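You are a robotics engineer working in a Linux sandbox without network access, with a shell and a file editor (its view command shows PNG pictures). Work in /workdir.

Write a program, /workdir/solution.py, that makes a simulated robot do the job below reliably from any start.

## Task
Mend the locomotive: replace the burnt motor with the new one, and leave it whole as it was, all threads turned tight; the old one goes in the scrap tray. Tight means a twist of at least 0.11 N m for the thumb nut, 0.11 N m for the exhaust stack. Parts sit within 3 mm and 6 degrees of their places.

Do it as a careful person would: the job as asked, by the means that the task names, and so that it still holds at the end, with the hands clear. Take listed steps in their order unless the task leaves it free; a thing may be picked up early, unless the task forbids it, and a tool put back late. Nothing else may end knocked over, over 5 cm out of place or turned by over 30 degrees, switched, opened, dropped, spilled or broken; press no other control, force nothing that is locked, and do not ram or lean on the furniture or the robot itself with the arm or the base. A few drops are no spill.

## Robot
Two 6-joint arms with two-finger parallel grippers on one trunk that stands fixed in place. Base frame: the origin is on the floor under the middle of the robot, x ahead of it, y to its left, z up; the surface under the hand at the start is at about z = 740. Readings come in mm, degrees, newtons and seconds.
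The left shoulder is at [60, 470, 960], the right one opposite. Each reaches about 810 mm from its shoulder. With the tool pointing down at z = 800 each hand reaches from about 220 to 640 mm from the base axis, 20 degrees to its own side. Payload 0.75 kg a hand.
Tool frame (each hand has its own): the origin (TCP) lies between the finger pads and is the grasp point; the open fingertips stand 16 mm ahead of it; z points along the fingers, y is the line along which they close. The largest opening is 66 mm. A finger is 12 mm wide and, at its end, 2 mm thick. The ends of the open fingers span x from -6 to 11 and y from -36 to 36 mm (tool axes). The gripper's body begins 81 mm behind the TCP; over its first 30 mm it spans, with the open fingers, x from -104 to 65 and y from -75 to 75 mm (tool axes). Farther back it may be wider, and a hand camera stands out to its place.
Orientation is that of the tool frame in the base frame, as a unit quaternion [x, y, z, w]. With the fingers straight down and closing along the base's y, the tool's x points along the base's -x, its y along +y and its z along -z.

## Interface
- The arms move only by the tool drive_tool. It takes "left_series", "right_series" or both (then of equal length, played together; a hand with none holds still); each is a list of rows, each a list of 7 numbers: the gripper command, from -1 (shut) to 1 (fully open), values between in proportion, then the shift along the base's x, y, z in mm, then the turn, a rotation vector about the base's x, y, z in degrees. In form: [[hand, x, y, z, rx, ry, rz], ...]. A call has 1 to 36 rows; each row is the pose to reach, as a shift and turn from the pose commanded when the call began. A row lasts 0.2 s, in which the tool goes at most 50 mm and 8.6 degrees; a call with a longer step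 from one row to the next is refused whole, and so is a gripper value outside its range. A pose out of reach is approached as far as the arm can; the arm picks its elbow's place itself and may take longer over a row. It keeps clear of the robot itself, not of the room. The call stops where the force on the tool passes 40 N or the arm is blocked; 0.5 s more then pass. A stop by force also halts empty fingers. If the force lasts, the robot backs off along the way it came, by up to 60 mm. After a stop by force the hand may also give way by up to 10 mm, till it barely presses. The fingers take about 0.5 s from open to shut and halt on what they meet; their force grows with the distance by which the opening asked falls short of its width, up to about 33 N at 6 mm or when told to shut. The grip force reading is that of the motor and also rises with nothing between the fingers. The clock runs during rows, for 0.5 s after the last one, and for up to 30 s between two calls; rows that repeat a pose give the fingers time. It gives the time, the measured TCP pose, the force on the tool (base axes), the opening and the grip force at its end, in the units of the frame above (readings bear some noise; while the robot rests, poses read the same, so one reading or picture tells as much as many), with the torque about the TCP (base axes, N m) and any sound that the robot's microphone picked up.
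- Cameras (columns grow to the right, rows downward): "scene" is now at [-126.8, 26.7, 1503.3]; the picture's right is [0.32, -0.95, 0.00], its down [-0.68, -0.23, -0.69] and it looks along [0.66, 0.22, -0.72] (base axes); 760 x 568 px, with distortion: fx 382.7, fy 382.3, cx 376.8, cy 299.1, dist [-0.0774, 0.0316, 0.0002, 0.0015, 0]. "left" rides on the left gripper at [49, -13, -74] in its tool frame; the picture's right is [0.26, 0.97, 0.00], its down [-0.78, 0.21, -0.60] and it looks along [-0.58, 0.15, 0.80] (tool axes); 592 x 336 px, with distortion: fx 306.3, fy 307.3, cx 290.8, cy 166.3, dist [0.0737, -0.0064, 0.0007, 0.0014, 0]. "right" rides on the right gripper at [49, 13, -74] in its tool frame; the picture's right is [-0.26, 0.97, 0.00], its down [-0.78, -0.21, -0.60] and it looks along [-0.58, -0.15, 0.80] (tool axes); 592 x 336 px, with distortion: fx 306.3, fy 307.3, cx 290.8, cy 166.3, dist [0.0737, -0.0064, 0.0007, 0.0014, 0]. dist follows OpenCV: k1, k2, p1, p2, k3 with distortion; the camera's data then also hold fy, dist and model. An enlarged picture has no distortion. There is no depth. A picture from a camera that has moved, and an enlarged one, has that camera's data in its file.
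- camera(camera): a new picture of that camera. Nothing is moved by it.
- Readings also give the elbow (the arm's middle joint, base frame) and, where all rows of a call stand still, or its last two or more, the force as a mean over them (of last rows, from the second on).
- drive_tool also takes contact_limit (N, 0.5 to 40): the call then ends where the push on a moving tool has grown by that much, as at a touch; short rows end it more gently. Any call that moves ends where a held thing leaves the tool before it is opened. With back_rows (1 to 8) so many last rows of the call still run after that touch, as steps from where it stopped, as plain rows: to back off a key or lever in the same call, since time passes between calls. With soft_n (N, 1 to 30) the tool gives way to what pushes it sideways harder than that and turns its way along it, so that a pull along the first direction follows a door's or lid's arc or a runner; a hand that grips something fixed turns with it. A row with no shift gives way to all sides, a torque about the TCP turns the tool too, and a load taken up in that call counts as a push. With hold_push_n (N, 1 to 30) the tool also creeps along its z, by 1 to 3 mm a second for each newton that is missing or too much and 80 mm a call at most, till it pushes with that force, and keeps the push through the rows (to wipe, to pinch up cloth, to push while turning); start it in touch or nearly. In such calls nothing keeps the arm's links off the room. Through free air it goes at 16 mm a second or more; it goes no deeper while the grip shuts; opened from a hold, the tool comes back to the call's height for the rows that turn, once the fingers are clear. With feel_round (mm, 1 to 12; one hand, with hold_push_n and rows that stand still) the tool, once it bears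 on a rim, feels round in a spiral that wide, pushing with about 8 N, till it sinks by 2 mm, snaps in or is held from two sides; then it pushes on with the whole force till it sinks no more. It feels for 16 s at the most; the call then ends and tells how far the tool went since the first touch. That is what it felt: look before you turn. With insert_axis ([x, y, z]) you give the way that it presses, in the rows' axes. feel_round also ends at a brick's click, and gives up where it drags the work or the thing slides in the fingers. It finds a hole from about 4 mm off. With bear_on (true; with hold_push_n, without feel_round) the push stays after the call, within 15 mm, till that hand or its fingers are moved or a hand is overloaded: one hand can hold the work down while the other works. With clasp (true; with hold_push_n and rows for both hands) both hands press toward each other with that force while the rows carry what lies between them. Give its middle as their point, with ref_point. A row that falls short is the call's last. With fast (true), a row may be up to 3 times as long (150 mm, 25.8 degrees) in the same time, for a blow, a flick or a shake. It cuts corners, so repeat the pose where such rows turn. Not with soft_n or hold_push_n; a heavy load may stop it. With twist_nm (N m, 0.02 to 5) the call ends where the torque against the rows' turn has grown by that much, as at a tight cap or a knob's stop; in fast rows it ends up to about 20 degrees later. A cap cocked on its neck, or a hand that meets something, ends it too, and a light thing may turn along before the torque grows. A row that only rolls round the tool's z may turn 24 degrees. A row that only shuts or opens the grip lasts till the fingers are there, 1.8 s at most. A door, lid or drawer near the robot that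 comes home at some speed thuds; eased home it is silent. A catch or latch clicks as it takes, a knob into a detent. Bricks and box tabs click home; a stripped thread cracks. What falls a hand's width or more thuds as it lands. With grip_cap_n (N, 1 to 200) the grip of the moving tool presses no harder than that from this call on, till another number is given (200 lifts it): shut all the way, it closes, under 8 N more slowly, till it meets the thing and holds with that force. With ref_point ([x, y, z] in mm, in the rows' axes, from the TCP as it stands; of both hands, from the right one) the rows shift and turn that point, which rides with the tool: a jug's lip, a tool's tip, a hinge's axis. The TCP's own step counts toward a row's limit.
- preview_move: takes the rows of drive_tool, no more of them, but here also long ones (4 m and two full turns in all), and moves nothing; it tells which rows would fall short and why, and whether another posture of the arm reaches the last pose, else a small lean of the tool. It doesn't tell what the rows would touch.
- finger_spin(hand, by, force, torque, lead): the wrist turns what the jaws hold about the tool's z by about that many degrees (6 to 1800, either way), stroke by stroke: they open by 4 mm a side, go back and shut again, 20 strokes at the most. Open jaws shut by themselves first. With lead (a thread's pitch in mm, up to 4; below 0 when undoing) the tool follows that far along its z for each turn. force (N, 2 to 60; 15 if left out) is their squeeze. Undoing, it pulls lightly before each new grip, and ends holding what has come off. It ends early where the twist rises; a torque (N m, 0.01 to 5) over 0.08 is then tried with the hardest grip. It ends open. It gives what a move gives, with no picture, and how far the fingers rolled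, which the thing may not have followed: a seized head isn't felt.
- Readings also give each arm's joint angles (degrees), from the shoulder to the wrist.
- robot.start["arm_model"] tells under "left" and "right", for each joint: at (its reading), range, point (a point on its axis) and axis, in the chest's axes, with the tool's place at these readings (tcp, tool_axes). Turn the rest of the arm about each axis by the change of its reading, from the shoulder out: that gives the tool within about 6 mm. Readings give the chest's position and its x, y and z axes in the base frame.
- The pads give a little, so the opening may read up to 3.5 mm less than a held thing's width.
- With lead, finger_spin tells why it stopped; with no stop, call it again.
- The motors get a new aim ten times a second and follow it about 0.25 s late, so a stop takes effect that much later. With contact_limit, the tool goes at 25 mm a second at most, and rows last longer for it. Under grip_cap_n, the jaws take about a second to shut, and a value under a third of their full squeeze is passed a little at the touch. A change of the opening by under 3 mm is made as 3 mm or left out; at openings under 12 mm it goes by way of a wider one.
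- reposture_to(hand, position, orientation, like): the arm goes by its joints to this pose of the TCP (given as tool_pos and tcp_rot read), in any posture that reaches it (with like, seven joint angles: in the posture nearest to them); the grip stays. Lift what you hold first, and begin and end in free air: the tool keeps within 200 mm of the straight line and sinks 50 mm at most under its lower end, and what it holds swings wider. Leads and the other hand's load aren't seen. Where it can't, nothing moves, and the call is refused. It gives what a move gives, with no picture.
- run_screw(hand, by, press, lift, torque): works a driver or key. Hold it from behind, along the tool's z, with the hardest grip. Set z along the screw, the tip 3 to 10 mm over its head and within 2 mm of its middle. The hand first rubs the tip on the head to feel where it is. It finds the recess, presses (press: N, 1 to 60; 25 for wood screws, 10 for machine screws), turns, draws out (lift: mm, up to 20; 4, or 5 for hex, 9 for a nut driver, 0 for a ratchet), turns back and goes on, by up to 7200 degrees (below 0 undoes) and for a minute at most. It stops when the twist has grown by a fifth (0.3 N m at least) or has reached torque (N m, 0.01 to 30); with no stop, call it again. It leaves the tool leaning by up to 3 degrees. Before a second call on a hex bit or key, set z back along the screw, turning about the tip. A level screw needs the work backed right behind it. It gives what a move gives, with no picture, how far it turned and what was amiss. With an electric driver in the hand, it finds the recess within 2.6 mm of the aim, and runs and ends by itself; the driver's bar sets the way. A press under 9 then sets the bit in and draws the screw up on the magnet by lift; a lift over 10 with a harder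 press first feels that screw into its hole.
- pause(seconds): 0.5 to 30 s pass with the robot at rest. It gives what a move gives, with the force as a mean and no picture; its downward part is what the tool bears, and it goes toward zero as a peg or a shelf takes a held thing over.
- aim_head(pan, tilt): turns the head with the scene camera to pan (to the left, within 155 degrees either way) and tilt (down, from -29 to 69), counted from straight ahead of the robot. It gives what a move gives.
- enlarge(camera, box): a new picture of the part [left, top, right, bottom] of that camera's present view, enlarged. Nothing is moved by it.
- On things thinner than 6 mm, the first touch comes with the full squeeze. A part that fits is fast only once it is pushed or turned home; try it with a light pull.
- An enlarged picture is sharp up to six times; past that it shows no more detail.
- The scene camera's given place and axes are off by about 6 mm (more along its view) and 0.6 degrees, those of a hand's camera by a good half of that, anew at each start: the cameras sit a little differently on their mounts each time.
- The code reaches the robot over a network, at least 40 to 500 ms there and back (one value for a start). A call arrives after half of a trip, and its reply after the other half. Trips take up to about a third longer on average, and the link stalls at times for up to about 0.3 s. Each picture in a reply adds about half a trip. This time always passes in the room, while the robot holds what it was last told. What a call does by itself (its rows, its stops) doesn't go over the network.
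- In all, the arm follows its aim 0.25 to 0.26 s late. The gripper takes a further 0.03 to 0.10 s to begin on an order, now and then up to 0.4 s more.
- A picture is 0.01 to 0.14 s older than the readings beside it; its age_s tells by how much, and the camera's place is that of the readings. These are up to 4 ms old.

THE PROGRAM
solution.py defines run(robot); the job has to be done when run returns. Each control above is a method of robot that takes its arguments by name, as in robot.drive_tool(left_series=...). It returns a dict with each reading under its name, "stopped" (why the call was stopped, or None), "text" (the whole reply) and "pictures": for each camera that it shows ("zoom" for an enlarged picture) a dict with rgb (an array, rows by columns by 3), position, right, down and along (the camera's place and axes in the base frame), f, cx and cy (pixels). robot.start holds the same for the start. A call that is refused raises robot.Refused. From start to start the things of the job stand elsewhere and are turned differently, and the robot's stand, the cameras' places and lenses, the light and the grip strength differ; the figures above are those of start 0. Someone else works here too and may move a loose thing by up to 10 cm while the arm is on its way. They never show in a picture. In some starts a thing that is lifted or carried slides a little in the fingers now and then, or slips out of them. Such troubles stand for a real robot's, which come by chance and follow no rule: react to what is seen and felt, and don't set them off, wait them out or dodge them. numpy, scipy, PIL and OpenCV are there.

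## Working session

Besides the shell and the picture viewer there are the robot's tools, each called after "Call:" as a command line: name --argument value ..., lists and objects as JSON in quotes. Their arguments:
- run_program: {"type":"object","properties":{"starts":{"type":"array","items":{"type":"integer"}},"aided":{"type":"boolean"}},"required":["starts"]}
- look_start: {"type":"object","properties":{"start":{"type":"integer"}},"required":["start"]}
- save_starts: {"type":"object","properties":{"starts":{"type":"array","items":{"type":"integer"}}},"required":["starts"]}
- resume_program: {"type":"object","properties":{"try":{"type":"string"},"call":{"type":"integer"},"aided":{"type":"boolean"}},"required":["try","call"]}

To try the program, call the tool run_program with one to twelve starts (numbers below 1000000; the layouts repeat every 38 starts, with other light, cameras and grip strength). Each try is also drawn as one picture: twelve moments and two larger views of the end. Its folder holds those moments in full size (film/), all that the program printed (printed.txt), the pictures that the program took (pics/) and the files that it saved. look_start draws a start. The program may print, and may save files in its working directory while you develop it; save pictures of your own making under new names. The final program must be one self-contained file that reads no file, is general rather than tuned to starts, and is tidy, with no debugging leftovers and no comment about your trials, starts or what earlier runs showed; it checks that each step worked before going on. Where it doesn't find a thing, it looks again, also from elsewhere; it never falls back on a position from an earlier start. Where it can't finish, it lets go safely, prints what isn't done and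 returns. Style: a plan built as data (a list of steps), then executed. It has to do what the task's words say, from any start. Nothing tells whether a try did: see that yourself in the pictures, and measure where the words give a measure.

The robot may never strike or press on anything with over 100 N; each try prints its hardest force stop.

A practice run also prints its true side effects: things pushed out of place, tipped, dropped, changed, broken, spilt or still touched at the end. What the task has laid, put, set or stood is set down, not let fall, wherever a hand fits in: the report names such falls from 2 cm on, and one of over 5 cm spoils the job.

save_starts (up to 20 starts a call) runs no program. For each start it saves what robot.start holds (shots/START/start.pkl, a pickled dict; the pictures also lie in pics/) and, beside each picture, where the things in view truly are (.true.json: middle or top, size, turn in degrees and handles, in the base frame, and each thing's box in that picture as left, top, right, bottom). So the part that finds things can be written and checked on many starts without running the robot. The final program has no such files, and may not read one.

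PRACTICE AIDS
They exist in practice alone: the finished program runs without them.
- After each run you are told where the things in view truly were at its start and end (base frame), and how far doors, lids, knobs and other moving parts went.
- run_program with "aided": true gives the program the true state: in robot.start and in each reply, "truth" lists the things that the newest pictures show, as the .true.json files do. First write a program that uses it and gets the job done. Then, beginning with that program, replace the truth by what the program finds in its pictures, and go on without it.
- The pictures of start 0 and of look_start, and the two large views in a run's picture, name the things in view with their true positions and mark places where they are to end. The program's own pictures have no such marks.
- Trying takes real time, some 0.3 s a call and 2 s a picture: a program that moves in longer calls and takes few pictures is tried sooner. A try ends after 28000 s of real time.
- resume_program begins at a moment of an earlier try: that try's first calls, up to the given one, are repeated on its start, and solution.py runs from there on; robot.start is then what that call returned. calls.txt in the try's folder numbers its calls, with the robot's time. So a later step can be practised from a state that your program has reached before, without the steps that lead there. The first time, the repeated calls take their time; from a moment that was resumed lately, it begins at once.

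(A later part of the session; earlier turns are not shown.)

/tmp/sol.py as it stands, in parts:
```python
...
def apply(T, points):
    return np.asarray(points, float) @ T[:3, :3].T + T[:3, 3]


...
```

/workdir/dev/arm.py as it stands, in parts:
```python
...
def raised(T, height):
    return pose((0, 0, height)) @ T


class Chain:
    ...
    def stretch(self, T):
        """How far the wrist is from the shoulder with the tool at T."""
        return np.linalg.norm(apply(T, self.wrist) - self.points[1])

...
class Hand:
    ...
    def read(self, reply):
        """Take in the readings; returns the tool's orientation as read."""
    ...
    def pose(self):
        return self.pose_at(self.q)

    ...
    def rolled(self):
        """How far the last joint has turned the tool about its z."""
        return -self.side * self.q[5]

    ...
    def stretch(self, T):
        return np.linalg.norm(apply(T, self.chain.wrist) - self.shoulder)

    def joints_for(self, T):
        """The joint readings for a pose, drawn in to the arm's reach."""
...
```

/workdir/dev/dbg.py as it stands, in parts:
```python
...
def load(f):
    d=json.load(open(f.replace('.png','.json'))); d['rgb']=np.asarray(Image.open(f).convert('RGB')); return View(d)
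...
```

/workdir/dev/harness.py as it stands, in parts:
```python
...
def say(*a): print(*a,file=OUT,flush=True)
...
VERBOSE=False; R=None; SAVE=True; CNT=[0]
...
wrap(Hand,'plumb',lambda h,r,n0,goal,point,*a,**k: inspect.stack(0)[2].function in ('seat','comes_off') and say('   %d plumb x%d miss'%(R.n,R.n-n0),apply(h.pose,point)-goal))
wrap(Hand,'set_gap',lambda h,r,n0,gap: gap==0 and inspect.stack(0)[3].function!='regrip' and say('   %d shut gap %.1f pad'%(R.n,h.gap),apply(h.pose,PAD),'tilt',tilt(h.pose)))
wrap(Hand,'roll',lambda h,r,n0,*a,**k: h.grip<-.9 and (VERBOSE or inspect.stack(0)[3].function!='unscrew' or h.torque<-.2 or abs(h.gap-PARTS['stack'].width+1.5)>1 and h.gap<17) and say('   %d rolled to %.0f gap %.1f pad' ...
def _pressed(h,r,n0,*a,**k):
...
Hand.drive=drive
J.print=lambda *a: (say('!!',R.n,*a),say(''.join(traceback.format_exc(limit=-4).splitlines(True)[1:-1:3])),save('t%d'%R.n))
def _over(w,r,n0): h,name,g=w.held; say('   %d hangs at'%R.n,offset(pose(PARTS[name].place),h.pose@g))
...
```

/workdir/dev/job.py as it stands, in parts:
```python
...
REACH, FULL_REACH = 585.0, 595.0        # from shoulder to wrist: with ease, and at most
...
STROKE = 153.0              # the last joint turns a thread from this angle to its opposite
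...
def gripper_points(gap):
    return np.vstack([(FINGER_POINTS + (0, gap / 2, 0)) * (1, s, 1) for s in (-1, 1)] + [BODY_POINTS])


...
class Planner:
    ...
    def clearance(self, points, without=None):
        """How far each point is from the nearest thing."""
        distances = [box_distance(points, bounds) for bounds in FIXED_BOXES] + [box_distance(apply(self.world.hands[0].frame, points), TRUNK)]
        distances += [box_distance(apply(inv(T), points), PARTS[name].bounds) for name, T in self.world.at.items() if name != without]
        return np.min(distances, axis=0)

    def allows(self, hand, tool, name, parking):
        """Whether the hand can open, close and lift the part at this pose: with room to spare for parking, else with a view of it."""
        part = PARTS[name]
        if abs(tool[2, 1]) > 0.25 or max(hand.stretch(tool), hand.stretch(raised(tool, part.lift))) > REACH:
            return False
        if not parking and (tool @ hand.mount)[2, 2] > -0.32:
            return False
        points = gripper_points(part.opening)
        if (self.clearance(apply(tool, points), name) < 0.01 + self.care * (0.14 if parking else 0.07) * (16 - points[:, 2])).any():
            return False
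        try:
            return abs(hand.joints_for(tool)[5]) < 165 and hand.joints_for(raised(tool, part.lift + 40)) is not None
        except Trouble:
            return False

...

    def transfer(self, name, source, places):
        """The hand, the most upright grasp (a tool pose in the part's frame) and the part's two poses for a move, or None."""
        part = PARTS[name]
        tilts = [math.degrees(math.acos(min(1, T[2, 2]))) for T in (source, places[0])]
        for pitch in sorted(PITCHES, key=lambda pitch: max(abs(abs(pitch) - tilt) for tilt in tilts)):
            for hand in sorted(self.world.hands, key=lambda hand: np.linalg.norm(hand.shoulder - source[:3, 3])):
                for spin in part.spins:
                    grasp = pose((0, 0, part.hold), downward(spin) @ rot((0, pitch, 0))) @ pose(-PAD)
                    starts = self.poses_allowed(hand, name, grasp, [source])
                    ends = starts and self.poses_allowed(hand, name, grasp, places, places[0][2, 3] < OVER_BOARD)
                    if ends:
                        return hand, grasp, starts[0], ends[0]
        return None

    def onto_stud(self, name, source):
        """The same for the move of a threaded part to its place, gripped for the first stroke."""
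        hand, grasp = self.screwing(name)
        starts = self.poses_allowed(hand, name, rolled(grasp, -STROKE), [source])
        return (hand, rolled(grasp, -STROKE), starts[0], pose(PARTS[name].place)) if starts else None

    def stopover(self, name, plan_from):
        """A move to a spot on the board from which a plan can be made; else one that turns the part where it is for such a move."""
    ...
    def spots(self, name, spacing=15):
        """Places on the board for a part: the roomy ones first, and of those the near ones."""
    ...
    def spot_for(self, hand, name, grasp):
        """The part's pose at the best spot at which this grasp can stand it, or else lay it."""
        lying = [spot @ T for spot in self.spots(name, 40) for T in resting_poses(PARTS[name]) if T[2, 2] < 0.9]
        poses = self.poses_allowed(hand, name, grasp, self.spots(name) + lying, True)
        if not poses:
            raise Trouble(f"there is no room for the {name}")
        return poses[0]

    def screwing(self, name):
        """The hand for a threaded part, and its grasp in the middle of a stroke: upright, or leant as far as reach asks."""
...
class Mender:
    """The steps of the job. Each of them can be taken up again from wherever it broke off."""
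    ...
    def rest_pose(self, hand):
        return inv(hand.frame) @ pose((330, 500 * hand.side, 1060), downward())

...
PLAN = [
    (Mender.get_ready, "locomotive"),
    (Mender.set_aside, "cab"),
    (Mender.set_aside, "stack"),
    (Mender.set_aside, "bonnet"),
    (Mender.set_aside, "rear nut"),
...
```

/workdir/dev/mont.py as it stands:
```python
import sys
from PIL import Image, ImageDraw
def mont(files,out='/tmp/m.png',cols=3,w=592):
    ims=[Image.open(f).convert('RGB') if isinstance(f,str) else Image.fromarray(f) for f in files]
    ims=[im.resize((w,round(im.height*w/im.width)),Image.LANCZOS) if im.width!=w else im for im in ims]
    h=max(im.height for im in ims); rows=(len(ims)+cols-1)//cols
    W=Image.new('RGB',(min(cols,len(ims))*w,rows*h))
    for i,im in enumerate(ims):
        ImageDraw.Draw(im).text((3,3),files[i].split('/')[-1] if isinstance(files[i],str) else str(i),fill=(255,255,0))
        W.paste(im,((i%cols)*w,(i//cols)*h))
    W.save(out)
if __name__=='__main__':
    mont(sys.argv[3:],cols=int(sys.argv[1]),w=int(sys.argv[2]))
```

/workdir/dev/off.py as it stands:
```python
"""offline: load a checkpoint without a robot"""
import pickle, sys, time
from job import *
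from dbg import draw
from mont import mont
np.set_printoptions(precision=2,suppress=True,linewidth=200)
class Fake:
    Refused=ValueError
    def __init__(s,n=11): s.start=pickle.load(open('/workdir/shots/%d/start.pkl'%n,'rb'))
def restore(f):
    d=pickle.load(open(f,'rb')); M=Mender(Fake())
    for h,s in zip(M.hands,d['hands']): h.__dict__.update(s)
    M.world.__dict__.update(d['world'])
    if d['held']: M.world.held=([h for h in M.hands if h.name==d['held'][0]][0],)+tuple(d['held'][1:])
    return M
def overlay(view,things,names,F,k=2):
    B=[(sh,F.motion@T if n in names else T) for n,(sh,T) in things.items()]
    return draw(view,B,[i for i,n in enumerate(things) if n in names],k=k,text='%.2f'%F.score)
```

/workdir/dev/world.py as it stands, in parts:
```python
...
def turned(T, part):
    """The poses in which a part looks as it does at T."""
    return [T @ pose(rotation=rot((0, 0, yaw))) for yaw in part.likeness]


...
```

```bash
cd /workdir/dev && cat > t_plan.py <<'EOF'
"""offline: plan the whole job for each known layout"""
from off import *
import json, glob
def world_for(n):
    M=Mender(Fake(n)); tr={t['name']:t for f in glob.glob('/workdir/shots/%d/pics/*.true.json'%n) for t in (lambda d: d if isinstance(d,list) else d.get('things',d))(json.load(open(f))) if 'centre' in t}
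    C=next(np.add(tr[k]['centre'],d) for k,d in (('locomotive chassis',0),('engine bonnet',(0,28,0)),('scrap tray',(-50,290,0)),('locomotive project board',(35,0,0)),('locomotive cab',(0,-68,0))) if k in tr)*(1.,1,0)
    for h in M.hands: h.frame=pose(C); h.q=h.joints_for(M.rest_pose(h))
    w=M.world; w.at['tray']=pose((50,-290,752)); m=tr.get('new motor',{'centre':C+(0,250,774),'tilt':0}); c=np.array(m['centre'])-C
    w.at['new motor']=pose((c[0],c[1],752)) if m['tilt']<45 else pose(c,rot((0,0,m['yaw']))@rot((0,90,0)))@pose((0,0,-22.5))
    return M,C
def tell(r):
    h,g,a,b=r; return '%s%+d(%d,%d)'%(h.name[0],round(math.degrees(math.atan2(-(g[:3,:3].T@(0,0,1))[0],-g[2,2])*-1)),h.joints_for(a@g)[5],h.joints_for(b@g)[5])
def plan_all(M):
    w,p=M.world,M.planner; out=[]
    try:
      for act,name in PLAN[1:]:
        part=PARTS[name]; k=act.__name__; s=''; t=time.time()
        if k=='set_aside' and part.thread:
            h,g=p.screwing(name); end=p.spot_for(h,name,rolled(g,-STROKE)); s='%s~%.1f'%(h.name[0],np.degrees(np.arccos(min(1,-g[2,2]))))
        else:
            sp=p.spots(name) if k=='set_aside' else [w.at['tray']@pose((0,0,4))] if k=='scrap' else [pose(part.place)]
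            f=(lambda T:p.onto_stud(name,T)) if k=='screw_on' else (lambda T:p.transfer(name,T,sp))
            for _ in range(3):
                r=f(w.at[name])
                if r: break
                r=p.stopover(name,f); w.at[name]=r[3]; s+='VIA '+tell(r)+'@%d,%d '%tuple(r[3][:2,3]); r=None
            s+=tell(r) if k!='screw_on' else ''; end=r[3]
        if k=='set_aside': s+='@%d,%d'%tuple(end[:2,3])+('LYING' if end[2,2]<.9 else '')
        (w.fitted.discard if k in('scrap','set_aside') else w.fitted.add)(name)
        if time.time()-t>3: s+=' [%.0fs]'%(time.time()-t)
        w.at[name]=end; out.append(name[:2]+' '+s) if s else 0
    except Exception as e: out.append('FAIL %s %s %r'%(name,s,e))
    return ' | '.join(out)
if __name__=='__main__':
  for n in map(int,sys.argv[1:]):
    M,C=world_for(n); t=time.time(); s=plan_all(M)
    print(n,C[:2],'%.0fs'%(time.time()-t),s,flush=True)
EOF
export OMP_NUM_THREADS=1; (python t_plan.py 0 1 2 3 4 5 6 7 8 9 > /tmp/a.txt 2>&1 &); python t_plan.py 10 11 12 13 14 15 16 17 18 19 > /tmp/b.txt 2>&1; sleep 5; cat /tmp/a.txt /tmp/b.txt
```

```text
0 [435. 105.] 8s ca l+0(37,27)@-136,236 | st l~3.0@-138,-89 | bo l+0(136,142)@-136,44 | re l~1.0@-138,-164 | fr l~1.0@-94,-134 | ba l+0(-44,-79)@78,281 | bu VIA l+26(106,145)@-128,-237 r+0(-6,33) [6s] | ne l+0(-13,-14) | ba l+0(-79,-44) | bo l+0(142,136) | ca l+0(27,37)
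1 [435.  55.] 3s ca l+0(42,34)@-136,251 | st r~1.0@-138,-89 | bo l+12(133,134)@-136,44 | re l~1.0@83,178 | fr l~4.0@-94,-104 | ba l+0(138,-69)@78,251 | bu r+26(127,-45) | ne l+0(-10,-11) | ba l+0(-69,138) | bo l+12(134,133) | ca l+0(34,42)
2 [435. -95.] 4s ca r+18(-119,-121)@-136,-242 | st r~1.0@-138,-89 | bo r+0(-46,-29)@-136,44 | re r~1.0@-5,-178 | fr r~1.0@-94,-119 | ba r+12(-41,151)@-120,192 | bu r+0(-16,11) | ne l+42(70,117) | ba r+12(151,-41) | bo r+0(-29,-46) | ca r+18(-121,-119)
3 [485. -45.] 3s ca l+26(-119,-98)@-122,281 | st r~1.0@-138,-89 | bo r+12(126,95)@-150,-265 | re r~9.0@-123,14 | fr r~1.0@-123,74 | ba r+12(127,116)@-91,-118 | bu r+6(131,-68) | ne l+42(76,110) | ba r+12(116,127) | bo r+12(95,126) | ca l+26(-98,-119)
4 [435. -45.] 22s ca l+18(-119,-108)@-122,281 | st r~1.0@-138,-89 | bo r+0(-43,-58)@-136,-280 | re r~1.0@-123,14 | fr r~1.0@-123,74 | ba r+0(-42,-37)@-91,-59 | bu r+0(-12,17) | ne VIA l-90(-54,31)@-21,276 VIA l-48(23,-122)@95,237 l+26(-70,130) [20s] | ba r+0(-37,-42) | bo r+0(-58,-43) | ca l+18(-108,-119)
5 [385. -45.] 24s ca l+0(-126,-147)@66,266 | st r~1.0@-94,-209 | FAIL bonnet  Trouble('no hand can move the bonnet')
6 [435.   5.] 2s ca l+0(45,45)@-136,221 | st r~1.0@-138,-89 | bo r+12(133,103)@-136,-280 | re l~1.0@-123,14 | fr r~1.0@-108,-149 | ba r+12(135,151)@-120,88 | bu r+6(138,-60) | ne l+12(0,136) | ba l+12(-27,136) | bo r+12(103,133) | ca l+0(45,45)
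7 [435. -95.] 3s ca r+18(-119,-121)@-136,-242 | st r~1.0@-138,-89 | bo r+0(-46,-29)@-136,44 | re r~1.0@-5,-178 | fr r~1.0@-94,-119 | ba r+12(-41,151)@-120,192 | bu r+0(-16,11) | ne l+42(70,117) | ba r+12(151,-41) | bo r+0(-29,-46) | ca r+18(-121,-119)
8 [385. -95.] 6s ca r+6(-122,-137)@-93,-212 | st r~1.0@-94,-358 | bo r+26(104,148)@-92,236 | re r~1.0@-94,14 | fr r~1.0@38,-178 | ba r+0(-41,-36)@-91,-59 | bu r+0(-11,12) | ne l-26(-58,0) | ba r+0(-36,-41) | bo r+26(148,104) | ca r+6(-137,-122)
9 [385.   5.] 4s ca l+0(50,27)@-93,340 | st r~1.0@-94,-209 | bo l+12(141,95)@80,295 | re l~1.0@-94,29 | fr r~1.0@-79,-283 | ba r+0(-35,-28)@-91,-44 | bu r+0(-5,25) | ne l+6(7,112) | ba r+0(-28,-35) | bo l+12(95,141) | ca l+0(27,50)
10 [385. -45.] 10s ca l+0(-126,-136)@-93,295 | st r~1.0@-94,-209 | FAIL bonnet  Trouble('no hand can move the bonnet')
11 [385.  55.] 7s ca l+0(46,39)@-93,221 | st r~1.0@-94,-209 | FAIL bonnet  Trouble('no hand can move the bonnet')
12 [435.   5.] 3s ca l+0(46,37)@-136,281 | st r~1.0@-138,-89 | bo r+12(133,103)@-136,-280 | re l~1.0@-123,14 | fr r~1.0@-108,-149 | ba r+12(135,151)@-120,88 | bu r+6(138,-60) | ne l+12(24,136) | ba l+12(-27,136) | bo r+12(103,133) | ca l+0(37,46)
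13 [435.  55.] 4s ca l+0(42,9)@52,340 | st r~1.0@-138,-89 | bo l+12(133,134)@-136,44 | re l~1.0@-138,298 | fr l~4.0@-153,178 | ba l+0(138,-69)@-91,311 | bu r+26(127,-45) | ne l+0(3,-11) | ba l+0(-69,138) | bo l+12(134,133) | ca l+0(9,42)
14 [385. -95.] 7s ca r+6(-122,-137)@-93,-212 | st r~1.0@-94,-358 | bo l+42(120,61)@80,295 | re r~1.0@-94,14 | fr r~1.0@38,-178 | ba r+0(-41,-36)@-91,-59 | bu r+0(-11,12) | ne l-26(-45,0) | ba r+0(-36,-41) | bo l+42(61,120) | ca r+6(-137,-122)
15 [385. -45.] 11s ca l+0(-126,-136)@-93,295 | st r~1.0@-94,-209 | FAIL bonnet  Trouble('no hand can move the bonnet')
16 [385.  55.] 9s ca l+0(46,34)@-93,251 | st r~1.0@-94,-209 | FAIL bonnet  Trouble('no hand can move the bonnet')
17 [435. 105.] 5s ca l+0(37,18)@-122,281 | st l~3.0@-138,-89 | bo l+0(136,142)@-136,44 | re l~1.0@-138,-164 | fr l~1.0@-94,-134 | ba l+0(-44,-83)@21,326 | bu VIA l+26(106,145)@-128,-237 r+0(-6,33) [4s] | ne l+0(16,-14) | ba l+0(-83,-44) | bo l+0(142,136) | ca l+0(18,37)
18 [435. -45.] 3s ca l+18(-119,-105)@-136,281 | st r~1.0@-138,-89 | bo r+0(-43,-58)@-136,-280 | re r~1.0@-123,14 | fr r~1.0@-123,74 | ba r+0(-42,-37)@-91,-59 | bu r+0(-12,17) | ne l+26(-43,130) | ba r+0(-37,-42) | bo r+0(-58,-43) | ca l+18(-105,-119)
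19 [385.  55.] 15s ca l+0(46,29)@-93,281 | st r~1.0@-94,-209 | FAIL bonnet  Trouble('no hand can move the bonnet')
```

```bash
cd /workdir/dev && cat > /tmp/dbg1.py <<'EOF'
import sys; sys.path.insert(0,'/workdir/dev')
from t_plan import *
for n in (5,11,9,8):
    M,C=world_for(n); w,p=M.world,M.planner
    w.at['cab']=pose((-93,295,752)); w.fitted.discard('cab'); w.at['stack']=pose((-94,-209,752)); w.fitted.discard('stack')
    sp=p.spots('bonnet'); print(n,len(sp),[tuple(s[:2,3].round()) for s in sp[:10]])
    for care in (1,.8,.7,.6,.5):
        p.care=care; t=time.time(); r=p.transfer('bonnet',w.at['bonnet'],sp); print('  ',care,r and (tell(r),r[3][:2,3]),'%.1f'%(time.time()-t))
EOF
python /tmp/dbg1.py
```

```text
5 18 [(np.float64(-107.0), np.float64(-29.0)), (np.float64(-107.0), np.float64(-14.0)), (np.float64(-107.0), np.float64(-44.0)), (np.float64(-107.0), np.float64(0.0)), (np.float64(-107.0), np.float64(-59.0)), (np.float64(-107.0), np.float64(15.0)), (np.float64(-107.0), np.float64(-73.0)), (np.float64(-107.0), np.float64(30.0)), (np.float64(-107.0), np.float64(-88.0)), (np.float64(-107.0), np.float64(45.0))]
   1 ('l+26(135,81)', array([ 80.9, 295.9])) 0.6
   0.8 ('l+26(135,81)', array([ 80.9, 295.9])) 0.6
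   0.7 ('l+26(135,81)', array([ 80.9, 295.9])) 0.7
   0.6 ('r+0(-39,-28)', array([-107.44,  -29.15])) 0.1
   0.5 ('r+0(-39,-28)', array([-107.44,  -29.15])) 0.0
11 17 [(np.float64(-107.0), np.float64(-29.0)), (np.float64(-107.0), np.float64(-14.0)), (np.float64(-107.0), np.float64(-44.0)), (np.float64(-107.0), np.float64(0.0)), (np.float64(-107.0), np.float64(-59.0)), (np.float64(-107.0), np.float64(15.0)), (np.float64(-107.0), np.float64(-73.0)), (np.float64(-107.0), np.float64(30.0)), (np.float64(-107.0), np.float64(-88.0)), (np.float64(-107.0), np.float64(45.0))]
   1 None 1.2
   0.8 None 1.3
   0.7 None 1.3
   0.6 ('l+0(143,153)', array([-107.44,  -29.15])) 0.1
   0.5 ('l+0(143,153)', array([-107.44,  -29.15])) 0.1
9 18 [(np.float64(-107.0), np.float64(-29.0)), (np.float64(-107.0), np.float64(-14.0)), (np.float64(-107.0), np.float64(-44.0)), (np.float64(-107.0), np.float64(0.0)), (np.float64(-107.0), np.float64(-59.0)), (np.float64(-107.0), np.float64(15.0)), (np.float64(-107.0), np.float64(-73.0)), (np.float64(-107.0), np.float64(30.0)), (np.float64(-107.0), np.float64(-88.0)), (np.float64(-107.0), np.float64(45.0))]
   1 ('l+12(141,95)', array([ 80.9, 295.9])) 0.3
   0.8 ('l+12(141,95)', array([ 80.9, 295.9])) 0.2
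   0.7 ('l+12(141,95)', array([ 80.9, 295.9])) 0.2
   0.6 ('r+0(-35,-25)', array([-107.44,  -29.15])) 0.0
   0.5 ('r+0(-35,-25)', array([-107.44,  -29.15])) 0.0
8 17 [(np.float64(-107.0), np.float64(-29.0)), (np.float64(-107.0), np.float64(-14.0)), (np.float64(-107.0), np.float64(-44.0)), (np.float64(-107.0), np.float64(0.0)), (np.float64(-107.0), np.float64(-59.0)), (np.float64(-107.0), np.float64(15.0)), (np.float64(-107.0), np.float64(-73.0)), (np.float64(-107.0), np.float64(30.0)), (np.float64(-107.0), np.float64(-88.0)), (np.float64(-107.0), np.float64(45.0))]
   1 None 0.8
   0.8 None 0.8
   0.7 None 0.8
   0.6 ('r+0(-42,-31)', array([-107.44,  -29.15])) 0.0
   0.5 ('r+0(-42,-31)', array([-107.44,  -29.15])) 0.0
```

```bash
cd /workdir/dev && python - <<'EOF'
s=open('job.py').read()
old=s[s.index("    def allows(self"):s.index("    def transfer(self")]
new='''    def allows(self, hand, tool, name, room):
        """Whether the hand can open, close and lift the part at this pose; the room it needs grows from the fingertips back."""
        part = PARTS[name]
        if abs(tool[2, 1]) > 0.25 or max(hand.stretch(tool), hand.stretch(raised(tool, part.lift))) > REACH:
            return False
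        points = gripper_points(part.opening)
        if (self.clearance(apply(tool, points), name) < 0.01 + self.care * room * (16 - points[:, 2])).any():
            return False
        try:
            return abs(hand.joints_for(tool)[5]) < 165 and hand.joints_for(raised(tool, part.lift + 40)) is not None
        except Trouble:
            return False

    def poses_allowed(self, hand, name, grasp, places, parking=False):
        """Those poses of a part, at the first place that has any, in which the hand can hold it; the easiest first.

        For parking there has to be room to spare; otherwise the hand's camera has to look down on the work.
        """
        for room, place in itertools.product((0.14, 0.08) if parking else (0.05,), places):
            poses = [T for T in turned(place, PARTS[name])
                     if (parking or (T @ grasp @ hand.mount)[2, 2] < -0.32) and self.allows(hand, T @ grasp, name, room)]
            if poses:
                return sorted(poses, key=lambda T: abs(hand.joints_for(T @ grasp)[5]))
        return []

'''
s=s.replace(old,new); open('job.py','w').write(s)
EOF
export OMP_NUM_THREADS=1; (python t_plan.py 0 1 2 3 4 5 6 7 8 9 > /tmp/a.txt 2>&1 &); python t_plan.py 10 11 12 13 14 15 16 17 18 19 > /tmp/b.txt 2>&1; sleep 12; cat /tmp/a.txt /tmp/b.txt
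```

```text
0 [435. 105.] 7s ca l+0(37,27)@-136,236 | st l~3.0@-138,-89 | bo l+0(136,142)@-136,44 | re l~1.0@-138,-164 | fr l~1.0@-94,-134 | ba l+0(-44,-79)@78,281 | bu VIA l+26(81,145)@-128,-237 r+0(-6,33) [5s] | ne l+0(-13,-14) | ba l+0(-79,-44) | bo l+0(142,136) | ca l+0(27,37)
1 [435.  55.] 2s ca l+0(42,34)@-136,251 | st r~1.0@-138,-89 | bo l+12(133,134)@-136,44 | re l~1.0@83,178 | fr l~4.0@-94,-104 | ba l+0(138,-69)@78,251 | bu r+26(127,-45) | ne l+0(-10,-11) | ba l+0(-69,138) | bo l+12(134,133) | ca l+0(34,42)
2 [435. -95.] 3s ca r+18(-119,-121)@-136,-242 | st r~1.0@-138,-89 | bo r+0(-46,-29)@-136,44 | re r~1.0@-5,-178 | fr r~1.0@-94,-119 | ba r+0(-45,126)@93,-29 | bu r+0(-16,11) | ne l-34(34,-5) | ba r+0(126,-45) | bo r+0(-29,-46) | ca r+18(-121,-119)
3 [485. -45.] 3s ca l+26(-119,-98)@-122,281 | st r~1.0@-138,-89 | bo r+12(126,95)@-150,-265 | re r~9.0@-123,14 | fr r~1.0@-123,74 | ba r+12(127,116)@-91,-118 | bu r+6(131,-68) | ne l-34(3,-16) | ba r+12(116,127) | bo r+12(95,126) | ca l+26(-98,-119)
4 [435. -45.] 23s ca l+18(-119,-108)@-122,281 | st r~1.0@-138,-89 | bo r+0(-43,-58)@-136,-280 | re r~1.0@-123,14 | fr r~1.0@-123,74 | ba r+0(-42,-37)@-91,-59 | bu r+0(-12,17) | ne VIA l+90(124,-58)@95,194 VIA l-48(69,-122)@95,237 l+26(-70,130) [21s] | ba r+0(-37,-42) | bo r+0(-58,-43) | ca l+18(-108,-119)
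5 [385. -45.] 2s ca l+0(-126,-147)@66,266 | st r~1.0@-94,-209 | bo r+0(-39,-28)@-107,-29 | re r~1.0@-79,-283 | fr r~1.0@-79,-343 | ba r+0(-38,157)@-106,118 | bu r+0(-8,19) | ne l+18(-106,140) | ba r+0(157,-38) | bo r+0(-28,-39) | ca l+0(-147,-126)
6 [435.   5.] 2s ca l+0(45,45)@-136,221 | st r~1.0@-138,-89 | bo r+12(133,103)@-136,-280 | re l~1.0@-123,14 | fr r~1.0@-108,-149 | ba r+12(135,151)@-120,88 | bu r+6(138,-60) | ne l+12(0,136) | ba l+12(-27,136) | bo r+12(103,133) | ca l+0(45,45)
10 [385. -45.] 3s ca l+0(-126,-136)@-93,295 | st r~1.0@-94,-209 | bo r+0(-39,-28)@-107,-29 | re r~1.0@-79,-283 | fr r~1.0@-79,-343 | ba r+0(-38,157)@-106,118 | bu r+0(-8,19) | ne l+18(-46,140) | ba r+0(157,-38) | bo r+0(-28,-39) | ca l+0(-136,-126)
11 [385.  55.] 2s ca l+0(46,39)@-93,221 | st r~1.0@-94,-209 | bo l+0(143,153)@-107,-29 | re l~1.0@-64,357 | fr l~1.0@-5,357 | ba l+0(-36,-77)@78,326 | bu r+12(142,-47) | ne l+0(-34,-7) | ba l+0(-77,-36) | bo l+0(153,143) | ca l+0(39,46)
12 [435.   5.] 2s ca l+0(46,37)@-136,281 | st r~1.0@-138,-89 | bo r+12(133,103)@-136,-280 | re l~1.0@-123,14 | fr r~1.0@-108,-149 | ba r+12(135,151)@-120,88 | bu r+6(138,-60) | ne l+12(24,136) | ba l+12(-27,136) | bo r+12(103,133) | ca l+0(37,46)
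13 [435.  55.] 2s ca l+0(42,9)@52,340 | st r~1.0@-138,-89 | bo l+12(133,134)@-136,44 | re l~1.0@-138,298 | fr l~4.0@-153,178 | ba l+0(138,-69)@-91,311 | bu r+26(127,-45) | ne l+0(3,-11) | ba l+0(-69,138) | bo l+12(134,133) | ca l+0(9,42)
14 [385. -95.] 4s ca r+6(-122,-137)@-93,-212 | st r~1.0@-94,-358 | bo r+0(-42,-31)@-107,-29 | re r~1.0@-94,104 | fr r~1.0@38,-178 | ba r+0(-41,-49)@93,-14 | bu r+0(-11,12) | ne l-26(-45,0) | ba r+0(-49,-41) | bo r+0(-31,-42) | ca r+6(-137,-122)
15 [385. -45.] 3s ca l+0(-126,-136)@-93,295 | st r~1.0@-94,-209 | bo r+0(-39,-28)@-107,-29 | re r~1.0@-79,-283 | fr r~1.0@-79,-343 | ba r+0(-38,-46)@93,-29 | bu r+0(-8,19) | ne l+18(-43,140) | ba r+0(-46,-38) | bo r+0(-28,-39) | ca l+0(-136,-126)
16 [385.  55.] 2s ca l+0(46,34)@-93,251 | st r~1.0@-94,-209 | bo l+0(143,153)@-107,-29 | re l~1.0@24,357 | fr l~1.0@-94,119 | ba l+0(-36,-46)@93,14 | bu r+12(142,-47) | ne l+0(-5,-7) | ba l+0(-46,-36) | bo l+0(153,143) | ca l+0(34,46)
17 [435. 105.] 6s ca l+0(37,18)@-122,281 | st l~3.0@-138,-89 | bo l+0(136,142)@-136,44 | re l~1.0@-138,-164 | fr l~1.0@-94,-134 | ba l+0(-44,-83)@21,326 | bu VIA l+26(81,145)@-128,-237 r+0(-6,33) [5s] | ne l+0(16,-14) | ba l+0(-83,-44) | bo l+0(142,136) | ca l+0(18,37)
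18 [435. -45.] 3s ca l+18(-119,-105)@-136,281 | st r~1.0@-138,-89 | bo r+0(-43,-58)@-136,-280 | re r~1.0@-123,14 | fr r~1.0@-123,74 | ba r+0(-42,-37)@-91,-59 | bu r+0(-12,17) | ne l+26(-43,130) | ba r+0(-37,-42) | bo r+0(-58,-43) | ca l+18(-105,-119)
19 [385.  55.] 2s ca l+0(46,29)@-93,281 | st r~1.0@-94,-209 | bo l+0(143,153)@-107,-29 | re l~1.0@-94,119 | fr l~1.0@83,178 | ba l+0(-36,-46)@93,14 | bu r+12(142,-47) | ne l+0(18,-7) | ba l+0(-46,-36) | bo l+0(153,143) | ca l+0(29,46)
```

```bash
cd /workdir/dev && python - <<'EOF'
s=open('harness.py').read()
s=s.replace("gap==0 and inspect.stack(0)[3].function!='regrip' and say(","gap==0 and say(")
s=s.replace("h.grip<-.9 and (VERBOSE or inspect.stack(0)[3].function!='unscrew' or h.torque<-.2 or abs(h.gap-PARTS['stack'].width+1.5)>1 and h.gap<17) and say(","h.grip<-.9 and say(")
s=s.replace("J.print=lambda","A.print=J.print=lambda")
open('harness.py','w').write(s)
EOF
cd /workdir; cat dev/sol_harness.py; free -m; du -sh runs; df -h /workdir | tail -1
```

```text
import sys; sys.path.insert(0,'/workdir/dev')
from harness import *
@guarded
def run(robot):
    J.ATTEMPTS=3
    R,M=begin(robot); steps(0,15)
               total        used        free      shared  buff/cache   available
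Mem:            3984         354        3518          13         340        3629
Swap:              0           0           0
3.9G	runs
/dev/vda        252G  5.3G   76G   7% /
```

Call:
run_program --starts '[0,1,2,4,5,8,9,12,13,16]' --aided true

```text
start 0: the program ran to its end; ended at 1800 s after 1276 calls; force stops 0; side effects: none; picture: runs/043_start0/film.png
truly, at the start (base frame, mm): new motor middle [433.0, 360.0, 774.0], turned -34.0 degrees; engine bonnet middle [435.0, 77.0, 825.0], turned -90.0 degrees; locomotive cab middle [435.0, 173.0, 846.0], turned -90.0 degrees; exhaust stack middle [435.0, 19.0, 872.0], turned -90.0 degrees; scrap tray top [485.0, -185.0, 756.0], turned 90.0 degrees; scrap tray middle [485.0, -185.0, 763.0], turned -90.0 degrees; locomotive chassis middle [435.0, 105.0, 814.0], turned -90.0 degrees; locomotive project board middle [400.0, 105.0, 760.0], turned -90.0 degrees; locomotive leaflet middle [705.0, 75.0, 873.0], turned -89.0 degrees
truly, at the end (base frame, mm): engine bonnet middle [435.0, 76.0, 825.0], turned -91.0 degrees; locomotive cab middle [435.0, 173.0, 846.0], turned -90.0 degrees; exhaust stack middle [434.0, 19.0, 872.0], turned -71.0 degrees; burnt motor middle [485.0, -182.0, 778.0], turned -119.0 degrees; scrap tray top [485.0, -185.0, 756.0], turned 90.0 degrees; green t-shirt middle [601.0, -497.0, 776.0], its own corners (two of the hem, then the upper outer ends) [[681.0, -500.0, 743.0], [606.0, -519.0, 741.0], [583.0, -397.0, 741.0], [661.0, -568.0, 743.0]], the middle of its top edge [508.0, -443.0, 742.0], 17% lying open; duster middle [530.0, 663.0, 757.0], its own corners [[550.0, 675.0, 741.0], [598.0, 733.0, 741.0], [525.0, 715.0, 743.0], [504.0, 560.0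, 742.0]], 33% lying open

start 1: the program ran to its end; ended at 1280 s after 820 calls; force stops 0; side effects: none; picture: runs/043_start1/film.png
truly, at the start (base frame, mm): new motor middle [445.0, 337.0, 774.0], turned 40.0 degrees; engine bonnet middle [435.0, 27.0, 825.0], turned -90.0 degrees; locomotive cab middle [435.0, 123.0, 846.0], turned -90.0 degrees; exhaust stack middle [435.0, -31.0, 872.0], turned -90.0 degrees; scrap tray top [485.0, -235.0, 756.0], turned 90.0 degrees; locomotive chassis middle [435.0, 55.0, 814.0], turned -90.0 degrees; locomotive project board middle [400.0, 55.0, 760.0], turned -90.0 degrees; scrap tray middle [485.0, -235.0, 763.0], turned -90.0 degrees; locomotive leaflet middle [700.0, 65.0, 873.0], turned -86.0 degrees
truly, at the end (base frame, mm): new motor middle [434.0, 42.0, 808.0], turned 11.0 degrees; ballast weight middle [436.0, 45.0, 835.0], turned -91.0 degrees; engine bonnet middle [300.0, 99.0, 783.0], turned -90.0 degrees; locomotive cab middle [300.0, 303.0, 804.0], turned -91.0 degrees; thumb nut middle [522.0, 232.0, 758.0], turned -84.0 degrees; thumb nut middle [345.0, -25.0, 758.0], turned -99.0 degrees; exhaust stack middle [296.0, -38.0, 768.0], turned -22.0 degrees; burnt motor middle [486.0, -231.0, 778.0], turned -30.0 degrees; scrap tray top [485.0, -235.0, 756.0], turned 90.0 degrees; duster middle [530.0, 613.0, 757.0], its own corners [[550.0, 625.0, 741.0], [598.0, 683.0, 741.0], [525.0, 665.0, 743.0], [504.0, 510.0, 742.0]], 33% lying open; green t-shirt middle [601.0, -547.0, 776.0], its own corners (two of the hem, then the upper outer ends) [[681.0, -550.0, 743.0], [606.0, -569.0, 741.0], [583.0, -447.0, 741.0], [661.0, -618.0, 743.0]], the middle of its top edge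 [508.0, -493.0, 742.0], 17% lying open; scrap tray middle [485.0, -235.0, 763.0], turned -90.0 degrees

start 2: the program ran to its end; ended at 1960 s after 1394 calls; force stops 0; side effects: none; picture: runs/043_start2/film.png
truly, at the start (base frame, mm): new motor middle [487.0, 141.0, 774.0], turned 122.0 degrees; engine bonnet middle [435.0, -123.0, 825.0], turned -90.0 degrees; locomotive cab middle [435.0, -27.0, 846.0], turned -90.0 degrees; exhaust stack middle [435.0, -181.0, 872.0], turned -90.0 degrees; scrap tray top [485.0, -385.0, 756.0], turned 90.0 degrees; locomotive chassis middle [435.0, -95.0, 814.0], turned -90.0 degrees; locomotive project board middle [400.0, -95.0, 760.0], turned -90.0 degrees; locomotive leaflet middle [693.0, -107.0, 873.0], turned -88.0 degrees; scrap tray middle [485.0, -385.0, 763.0], turned -90.0 degrees
truly, at the end (base frame, mm): new motor middle [435.0, -109.0, 801.0], turned 45.0 degrees; engine bonnet middle [435.0, -123.0, 825.0], turned -90.0 degrees; locomotive cab middle [435.0, -28.0, 846.0], turned -91.0 degrees; thumb nut middle [435.0, -77.0, 840.0], turned 165.0 degrees; exhaust stack middle [434.0, -181.0, 872.0], turned 68.0 degrees; burnt motor middle [481.0, -387.0, 778.0], turned -150.0 degrees; scrap tray top [485.0, -385.0, 756.0], turned 90.0 degrees; scrap tray middle [485.0, -385.0, 763.0], turned -90.0 degrees; duster middle [530.0, 463.0, 757.0], its own corners [[550.0, 475.0, 741.0], [598.0, 533.0, 741.0], [525.0, 515.0, 743.0], [504.0, 360.0, 742.0]], 33% lying open; green t-shirt middle [601.0, -697.0, 776.0], its own corners (two of the hem, then the upper outer ends) [[681.0, -700.0, 743.0], [606.0, -719.0, 741.0], [583.0, -597.0, 741.0], [661.0, -768.0, 743.0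]], the middle of its top edge [508.0, -643.0, 742.0], 17% lying open

start 4: the program ran to its end; ended at 1871 s after 1320 calls; force stops 1, the hardest at 42 N; side effects: none; picture: runs/043_start4/film.png
truly, at the start (base frame, mm): new motor middle [519.0, 159.0, 764.0], turned -90.0 degrees; engine bonnet middle [435.0, -73.0, 825.0], turned -90.0 degrees; locomotive cab middle [435.0, 23.0, 846.0], turned -90.0 degrees; exhaust stack middle [435.0, -131.0, 872.0], turned -90.0 degrees; scrap tray top [485.0, -335.0, 756.0], turned 90.0 degrees; locomotive chassis middle [435.0, -45.0, 814.0], turned -90.0 degrees; locomotive project board middle [400.0, -45.0, 760.0], turned -90.0 degrees; scrap tray middle [485.0, -335.0, 763.0], turned -90.0 degrees
truly, at the end (base frame, mm): engine bonnet middle [435.0, -74.0, 825.0], turned -90.0 degrees; locomotive cab middle [435.0, 22.0, 846.0], turned -91.0 degrees; exhaust stack middle [435.0, -132.0, 872.0], turned 65.0 degrees; burnt motor middle [483.0, -334.0, 778.0], turned -149.0 degrees; scrap tray top [485.0, -335.0, 756.0], turned 90.0 degrees; duster middle [530.0, 513.0, 757.0], its own corners [[550.0, 525.0, 741.0], [598.0, 583.0, 741.0], [525.0, 565.0, 743.0], [504.0, 410.0, 742.0]], 33% lying open; scrap tray middle [485.0, -335.0, 763.0], turned -90.0 degrees; green t-shirt middle [601.0, -647.0, 776.0], its own corners (two of the hem, then the upper outer ends) [[681.0, -650.0, 743.0], [606.0, -669.0, 741.0], [583.0, -547.0, 741.0], [661.0, -718.0, 743.0]], the middle of its top edge [508.0, -593.0, 742.0], 17% lying open

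start 5: the program ran to its end; ended at 1995 s after 1371 calls; force stops 0; side effects: none; picture: runs/043_start5/film.png
truly, at the start (base frame, mm): new motor middle [355.0, 214.0, 774.0], turned -90.0 degrees; engine bonnet middle [385.0, -73.0, 825.0], turned -90.0 degrees; locomotive cab middle [385.0, 23.0, 846.0], turned -90.0 degrees; exhaust stack middle [385.0, -131.0, 872.0], turned -90.0 degrees; scrap tray top [435.0, -335.0, 756.0], turned 90.0 degrees; locomotive chassis middle [385.0, -45.0, 814.0], turned -90.0 degrees; locomotive project board middle [350.0, -45.0, 760.0], turned -90.0 degrees; scrap tray middle [435.0, -335.0, 763.0], turned -90.0 degrees; locomotive leaflet middle [662.0, -25.0, 873.0], turned -91.0 degrees
truly, at the end (base frame, mm): new motor middle [385.0, -59.0, 801.0], turned -177.0 degrees; ballast weight middle [385.0, -59.0, 829.0], turned -90.0 degrees; engine bonnet middle [277.0, -73.0, 783.0], turned -90.0 degrees; locomotive cab middle [454.0, 216.0, 804.0], turned -90.0 degrees; thumb nut middle [301.0, -329.0, 758.0], turned 6.0 degrees; thumb nut middle [306.0, -383.0, 758.0], turned 23.0 degrees; exhaust stack middle [290.0, -253.0, 768.0], turned -150.0 degrees; burnt motor middle [432.0, -334.0, 778.0], turned -150.0 degrees; scrap tray top [435.0, -335.0, 756.0], turned 90.0 degrees; scrap tray middle [435.0, -335.0, 763.0], turned -90.0 degrees; duster middle [480.0, 513.0, 757.0], its own corners [[500.0, 525.0, 741.0], [548.0, 583.0, 741.0], [475.0, 565.0, 743.0], [454.0, 410.0, 742.0]], 33% lying open; locomotive project board middle [350.0, -45.0, 760.0], turned -90.0 degrees; locomotive chassis middle [385.0, -45.0, 814.0], turned -90.0 degrees; green t-shirt middle [551.0,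 -647.0, 776.0], its own corners (two of the hem, then the upper outer ends) [[631.0, -650.0, 743.0], [556.0, -669.0, 741.0], [533.0, -547.0, 741.0], [611.0, -718.0, 743.0]], the middle of its top edge [458.0, -593.0, 742.0], 17% lying open

start 8: the program ran to its end; ended at 1904 s after 1322 calls; force stops 0; side effects: none; picture: runs/043_start8/film.png
truly, at the start (base frame, mm): new motor middle [398.0, 185.0, 774.0], turned -153.0 degrees; engine bonnet middle [385.0, -123.0, 825.0], turned -90.0 degrees; locomotive cab middle [385.0, -27.0, 846.0], turned -90.0 degrees; exhaust stack middle [385.0, -181.0, 872.0], turned -90.0 degrees; scrap tray top [435.0, -385.0, 756.0], turned 90.0 degrees; locomotive chassis middle [385.0, -95.0, 814.0], turned -90.0 degrees; scrap tray middle [435.0, -385.0, 763.0], turned -90.0 degrees; locomotive project board middle [350.0, -95.0, 760.0], turned -90.0 degrees; locomotive leaflet middle [637.0, -78.0, 873.0], turned -87.0 degrees
truly, at the end (base frame, mm): engine bonnet middle [385.0, -124.0, 825.0], turned -90.0 degrees; locomotive cab middle [385.0, -19.0, 846.0], turned 90.0 degrees; exhaust stack middle [385.0, -182.0, 872.0], turned 42.0 degrees; burnt motor middle [431.0, -385.0, 778.0], turned -149.0 degrees; scrap tray top [435.0, -385.0, 756.0], turned 90.0 degrees; scrap tray middle [435.0, -385.0, 763.0], turned -90.0 degrees; duster middle [480.0, 463.0, 757.0], its own corners [[500.0, 475.0, 741.0], [548.0, 533.0, 741.0], [475.0, 515.0, 743.0], [454.0, 360.0, 742.0]], 33% lying open; green t-shirt middle [551.0, -697.0, 776.0], its own corners (two of the hem, then the upper outer ends) [[631.0, -700.0, 743.0], [556.0, -719.0, 741.0], [533.0, -597.0, 741.0], [611.0, -768.0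, 743.0]], the middle of its top edge [458.0, -643.0, 742.0], 17% lying open

start 9: the program ran to its end; ended at 1694 s after 1234 calls; force stops 0; side effects: none; picture: runs/043_start9/film.png
truly, at the start (base frame, mm): new motor middle [363.0, 222.0, 774.0], turned -100.0 degrees; engine bonnet middle [385.0, -23.0, 825.0], turned -90.0 degrees; locomotive cab middle [385.0, 73.0, 846.0], turned -90.0 degrees; exhaust stack middle [385.0, -81.0, 872.0], turned -90.0 degrees; scrap tray top [435.0, -285.0, 756.0], turned 90.0 degrees; scrap tray middle [435.0, -285.0, 763.0], turned -90.0 degrees; locomotive chassis middle [385.0, 5.0, 814.0], turned -90.0 degrees; locomotive project board middle [350.0, 5.0, 760.0], turned -90.0 degrees; locomotive leaflet middle [651.0, -29.0, 873.0], turned -92.0 degrees
truly, at the end (base frame, mm): engine bonnet middle [386.0, -23.0, 825.0], turned -90.0 degrees; locomotive cab middle [386.0, 72.0, 846.0], turned -90.0 degrees; exhaust stack middle [385.0, -81.0, 872.0], turned -26.0 degrees; burnt motor middle [432.0, -285.0, 778.0], turned -149.0 degrees; scrap tray top [435.0, -285.0, 756.0], turned 90.0 degrees; duster middle [480.0, 563.0, 757.0], its own corners [[500.0, 575.0, 741.0], [548.0, 633.0, 741.0], [475.0, 615.0, 743.0], [454.0, 460.0, 742.0]], 33% lying open; green t-shirt middle [551.0, -597.0, 776.0], its own corners (two of the hem, then the upper outer ends) [[631.0, -600.0, 743.0], [556.0, -619.0, 741.0], [533.0, -497.0, 741.0], [611.0, -668.0, 743.0]], the middle of its top edge [458.0, -543.0, 742.0], 17% lying open; scrap tray middle [435.0, -285.0, 763.0], turned -90.0 degrees

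start 12: the program ran to its end; ended at 1233 s after 876 calls; force stops 0; side effects: none; picture: runs/043_start12/film.png
truly, at the start (base frame, mm): new motor middle [479.0, 236.0, 774.0], turned 152.0 degrees; engine bonnet middle [435.0, -23.0, 825.0], turned -90.0 degrees; locomotive cab middle [435.0, 73.0, 846.0], turned -90.0 degrees; exhaust stack middle [435.0, -81.0, 872.0], turned -90.0 degrees; scrap tray top [485.0, -285.0, 756.0], turned 90.0 degrees; locomotive chassis middle [435.0, 5.0, 814.0], turned -90.0 degrees; locomotive project board middle [400.0, 5.0, 760.0], turned -90.0 degrees; scrap tray middle [485.0, -285.0, 763.0], turned -90.0 degrees; locomotive leaflet middle [706.0, 7.0, 873.0], turned -95.0 degrees
truly, at the end (base frame, mm): new motor middle [436.0, -9.0, 801.0], turned -122.0 degrees; ballast weight middle [435.0, -8.0, 829.0], turned 89.0 degrees; engine bonnet middle [313.0, -276.0, 783.0], turned -91.0 degrees; locomotive cab middle [298.0, 281.0, 804.0], turned -90.0 degrees; thumb nut middle [529.0, 31.0, 758.0], turned -34.0 degrees; thumb nut middle [435.0, -41.0, 840.0], turned 145.0 degrees; exhaust stack middle [294.0, -80.0, 768.0], turned -27.0 degrees; burnt motor middle [488.0, -284.0, 778.0], turned 98.0 degrees; scrap tray top [485.0, -285.0, 756.0], turned 90.0 degrees; duster middle [530.0, 563.0, 757.0], its own corners [[550.0, 575.0, 741.0], [598.0, 633.0, 741.0], [525.0, 615.0, 743.0], [504.0, 460.0, 742.0]], 33% lying open; scrap tray middle [485.0, -285.0, 763.0], turned -90.0 degrees; green t-shirt middle [601.0, -597.0, 776.0], its own corners (two of the hem, then the upper outer ends) [[681.0, -600.0, 743.0], [606.0, -619.0, 741.0], [583.0, -497.0, 741.0], [661.0, -668.0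, 743.0]], the middle of its top edge [508.0, -543.0, 742.0], 17% lying open

start 13: the program ran to its end; ended at 1316 s after 907 calls; force stops 0; side effects: none; picture: runs/043_start13/film.png
truly, at the start (base frame, mm): new motor middle [372.0, 261.0, 774.0], turned -70.0 degrees; engine bonnet middle [435.0, 27.0, 825.0], turned -90.0 degrees; locomotive cab middle [435.0, 123.0, 846.0], turned -90.0 degrees; exhaust stack middle [435.0, -31.0, 872.0], turned -90.0 degrees; scrap tray top [485.0, -235.0, 756.0], turned 90.0 degrees; locomotive chassis middle [435.0, 55.0, 814.0], turned -90.0 degrees; locomotive project board middle [400.0, 55.0, 760.0], turned -90.0 degrees; scrap tray middle [485.0, -235.0, 763.0], turned -90.0 degrees
truly, at the end (base frame, mm): new motor middle [436.0, 40.0, 801.0], turned -95.0 degrees; ballast weight middle [436.0, 40.0, 829.0], turned -90.0 degrees; engine bonnet middle [284.0, 112.0, 783.0], turned -90.0 degrees; locomotive cab middle [489.0, 390.0, 804.0], turned -90.0 degrees; thumb nut middle [576.0, 99.0, 746.0], turned -135.0 degrees; thumb nut middle [435.0, 8.0, 840.0], turned 159.0 degrees; exhaust stack middle [297.0, -32.0, 768.0], turned -51.0 degrees; burnt motor middle [485.0, -233.0, 778.0], turned 98.0 degrees; scrap tray top [485.0, -235.0, 756.0], turned 90.0 degrees; duster middle [530.0, 613.0, 757.0], its own corners [[550.0, 625.0, 741.0], [598.0, 683.0, 741.0], [525.0, 665.0, 743.0], [504.0, 510.0, 742.0]], 33% lying open; green t-shirt middle [601.0, -547.0, 776.0], its own corners (two of the hem, then the upper outer ends) [[681.0, -550.0, 743.0], [606.0, -569.0, 741.0], [583.0, -447.0, 741.0], [661.0, -618.0, 743.0]], the middle of its top edge [508.0, -493.0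, 742.0], 17% lying open; scrap tray middle [485.0, -235.0, 763.0], turned -90.0 degrees

start 16: the program ran to its end; ended at 310 s after 200 calls; force stops 0; side effects: none; picture: runs/043_start16/film.png
truly, at the start (base frame, mm): new motor middle [431.0, 298.0, 774.0], turned -124.0 degrees; engine bonnet middle [385.0, 27.0, 825.0], turned -90.0 degrees; locomotive cab middle [385.0, 123.0, 846.0], turned -90.0 degrees; exhaust stack middle [385.0, -31.0, 872.0], turned -90.0 degrees; scrap tray top [435.0, -235.0, 756.0], turned 90.0 degrees; locomotive chassis middle [385.0, 55.0, 814.0], turned -90.0 degrees; locomotive project board middle [350.0, 55.0, 760.0], turned -90.0 degrees; scrap tray middle [435.0, -235.0, 763.0], turned -90.0 degrees; locomotive leaflet middle [631.0, 67.0, 873.0], turned -91.0 degrees
truly, at the end (base frame, mm): new motor middle [431.0, 298.0, 774.0], turned -124.0 degrees; engine bonnet middle [386.0, 27.0, 825.0], turned -90.0 degrees; locomotive cab middle [305.0, 286.0, 804.0], turned -90.0 degrees; exhaust stack middle [292.0, -154.0, 768.0], turned 10.0 degrees; scrap tray top [435.0, -235.0, 756.0], turned 90.0 degrees; green t-shirt middle [551.0, -547.0, 776.0], its own corners (two of the hem, then the upper outer ends) [[631.0, -550.0, 743.0], [556.0, -569.0, 741.0], [533.0, -447.0, 741.0], [611.0, -618.0, 743.0]], the middle of its top edge [458.0, -493.0, 742.0], 17% lying open; duster middle [480.0, 613.0, 757.0], its own corners [[500.0, 625.0, 741.0], [548.0, 683.0, 741.0], [475.0, 665.0, 743.0], [454.0, 510.0, 742.0]], 33% lying open; scrap tray middle [435.0, -235.0, 763.0], turned -90.0 degrees
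```

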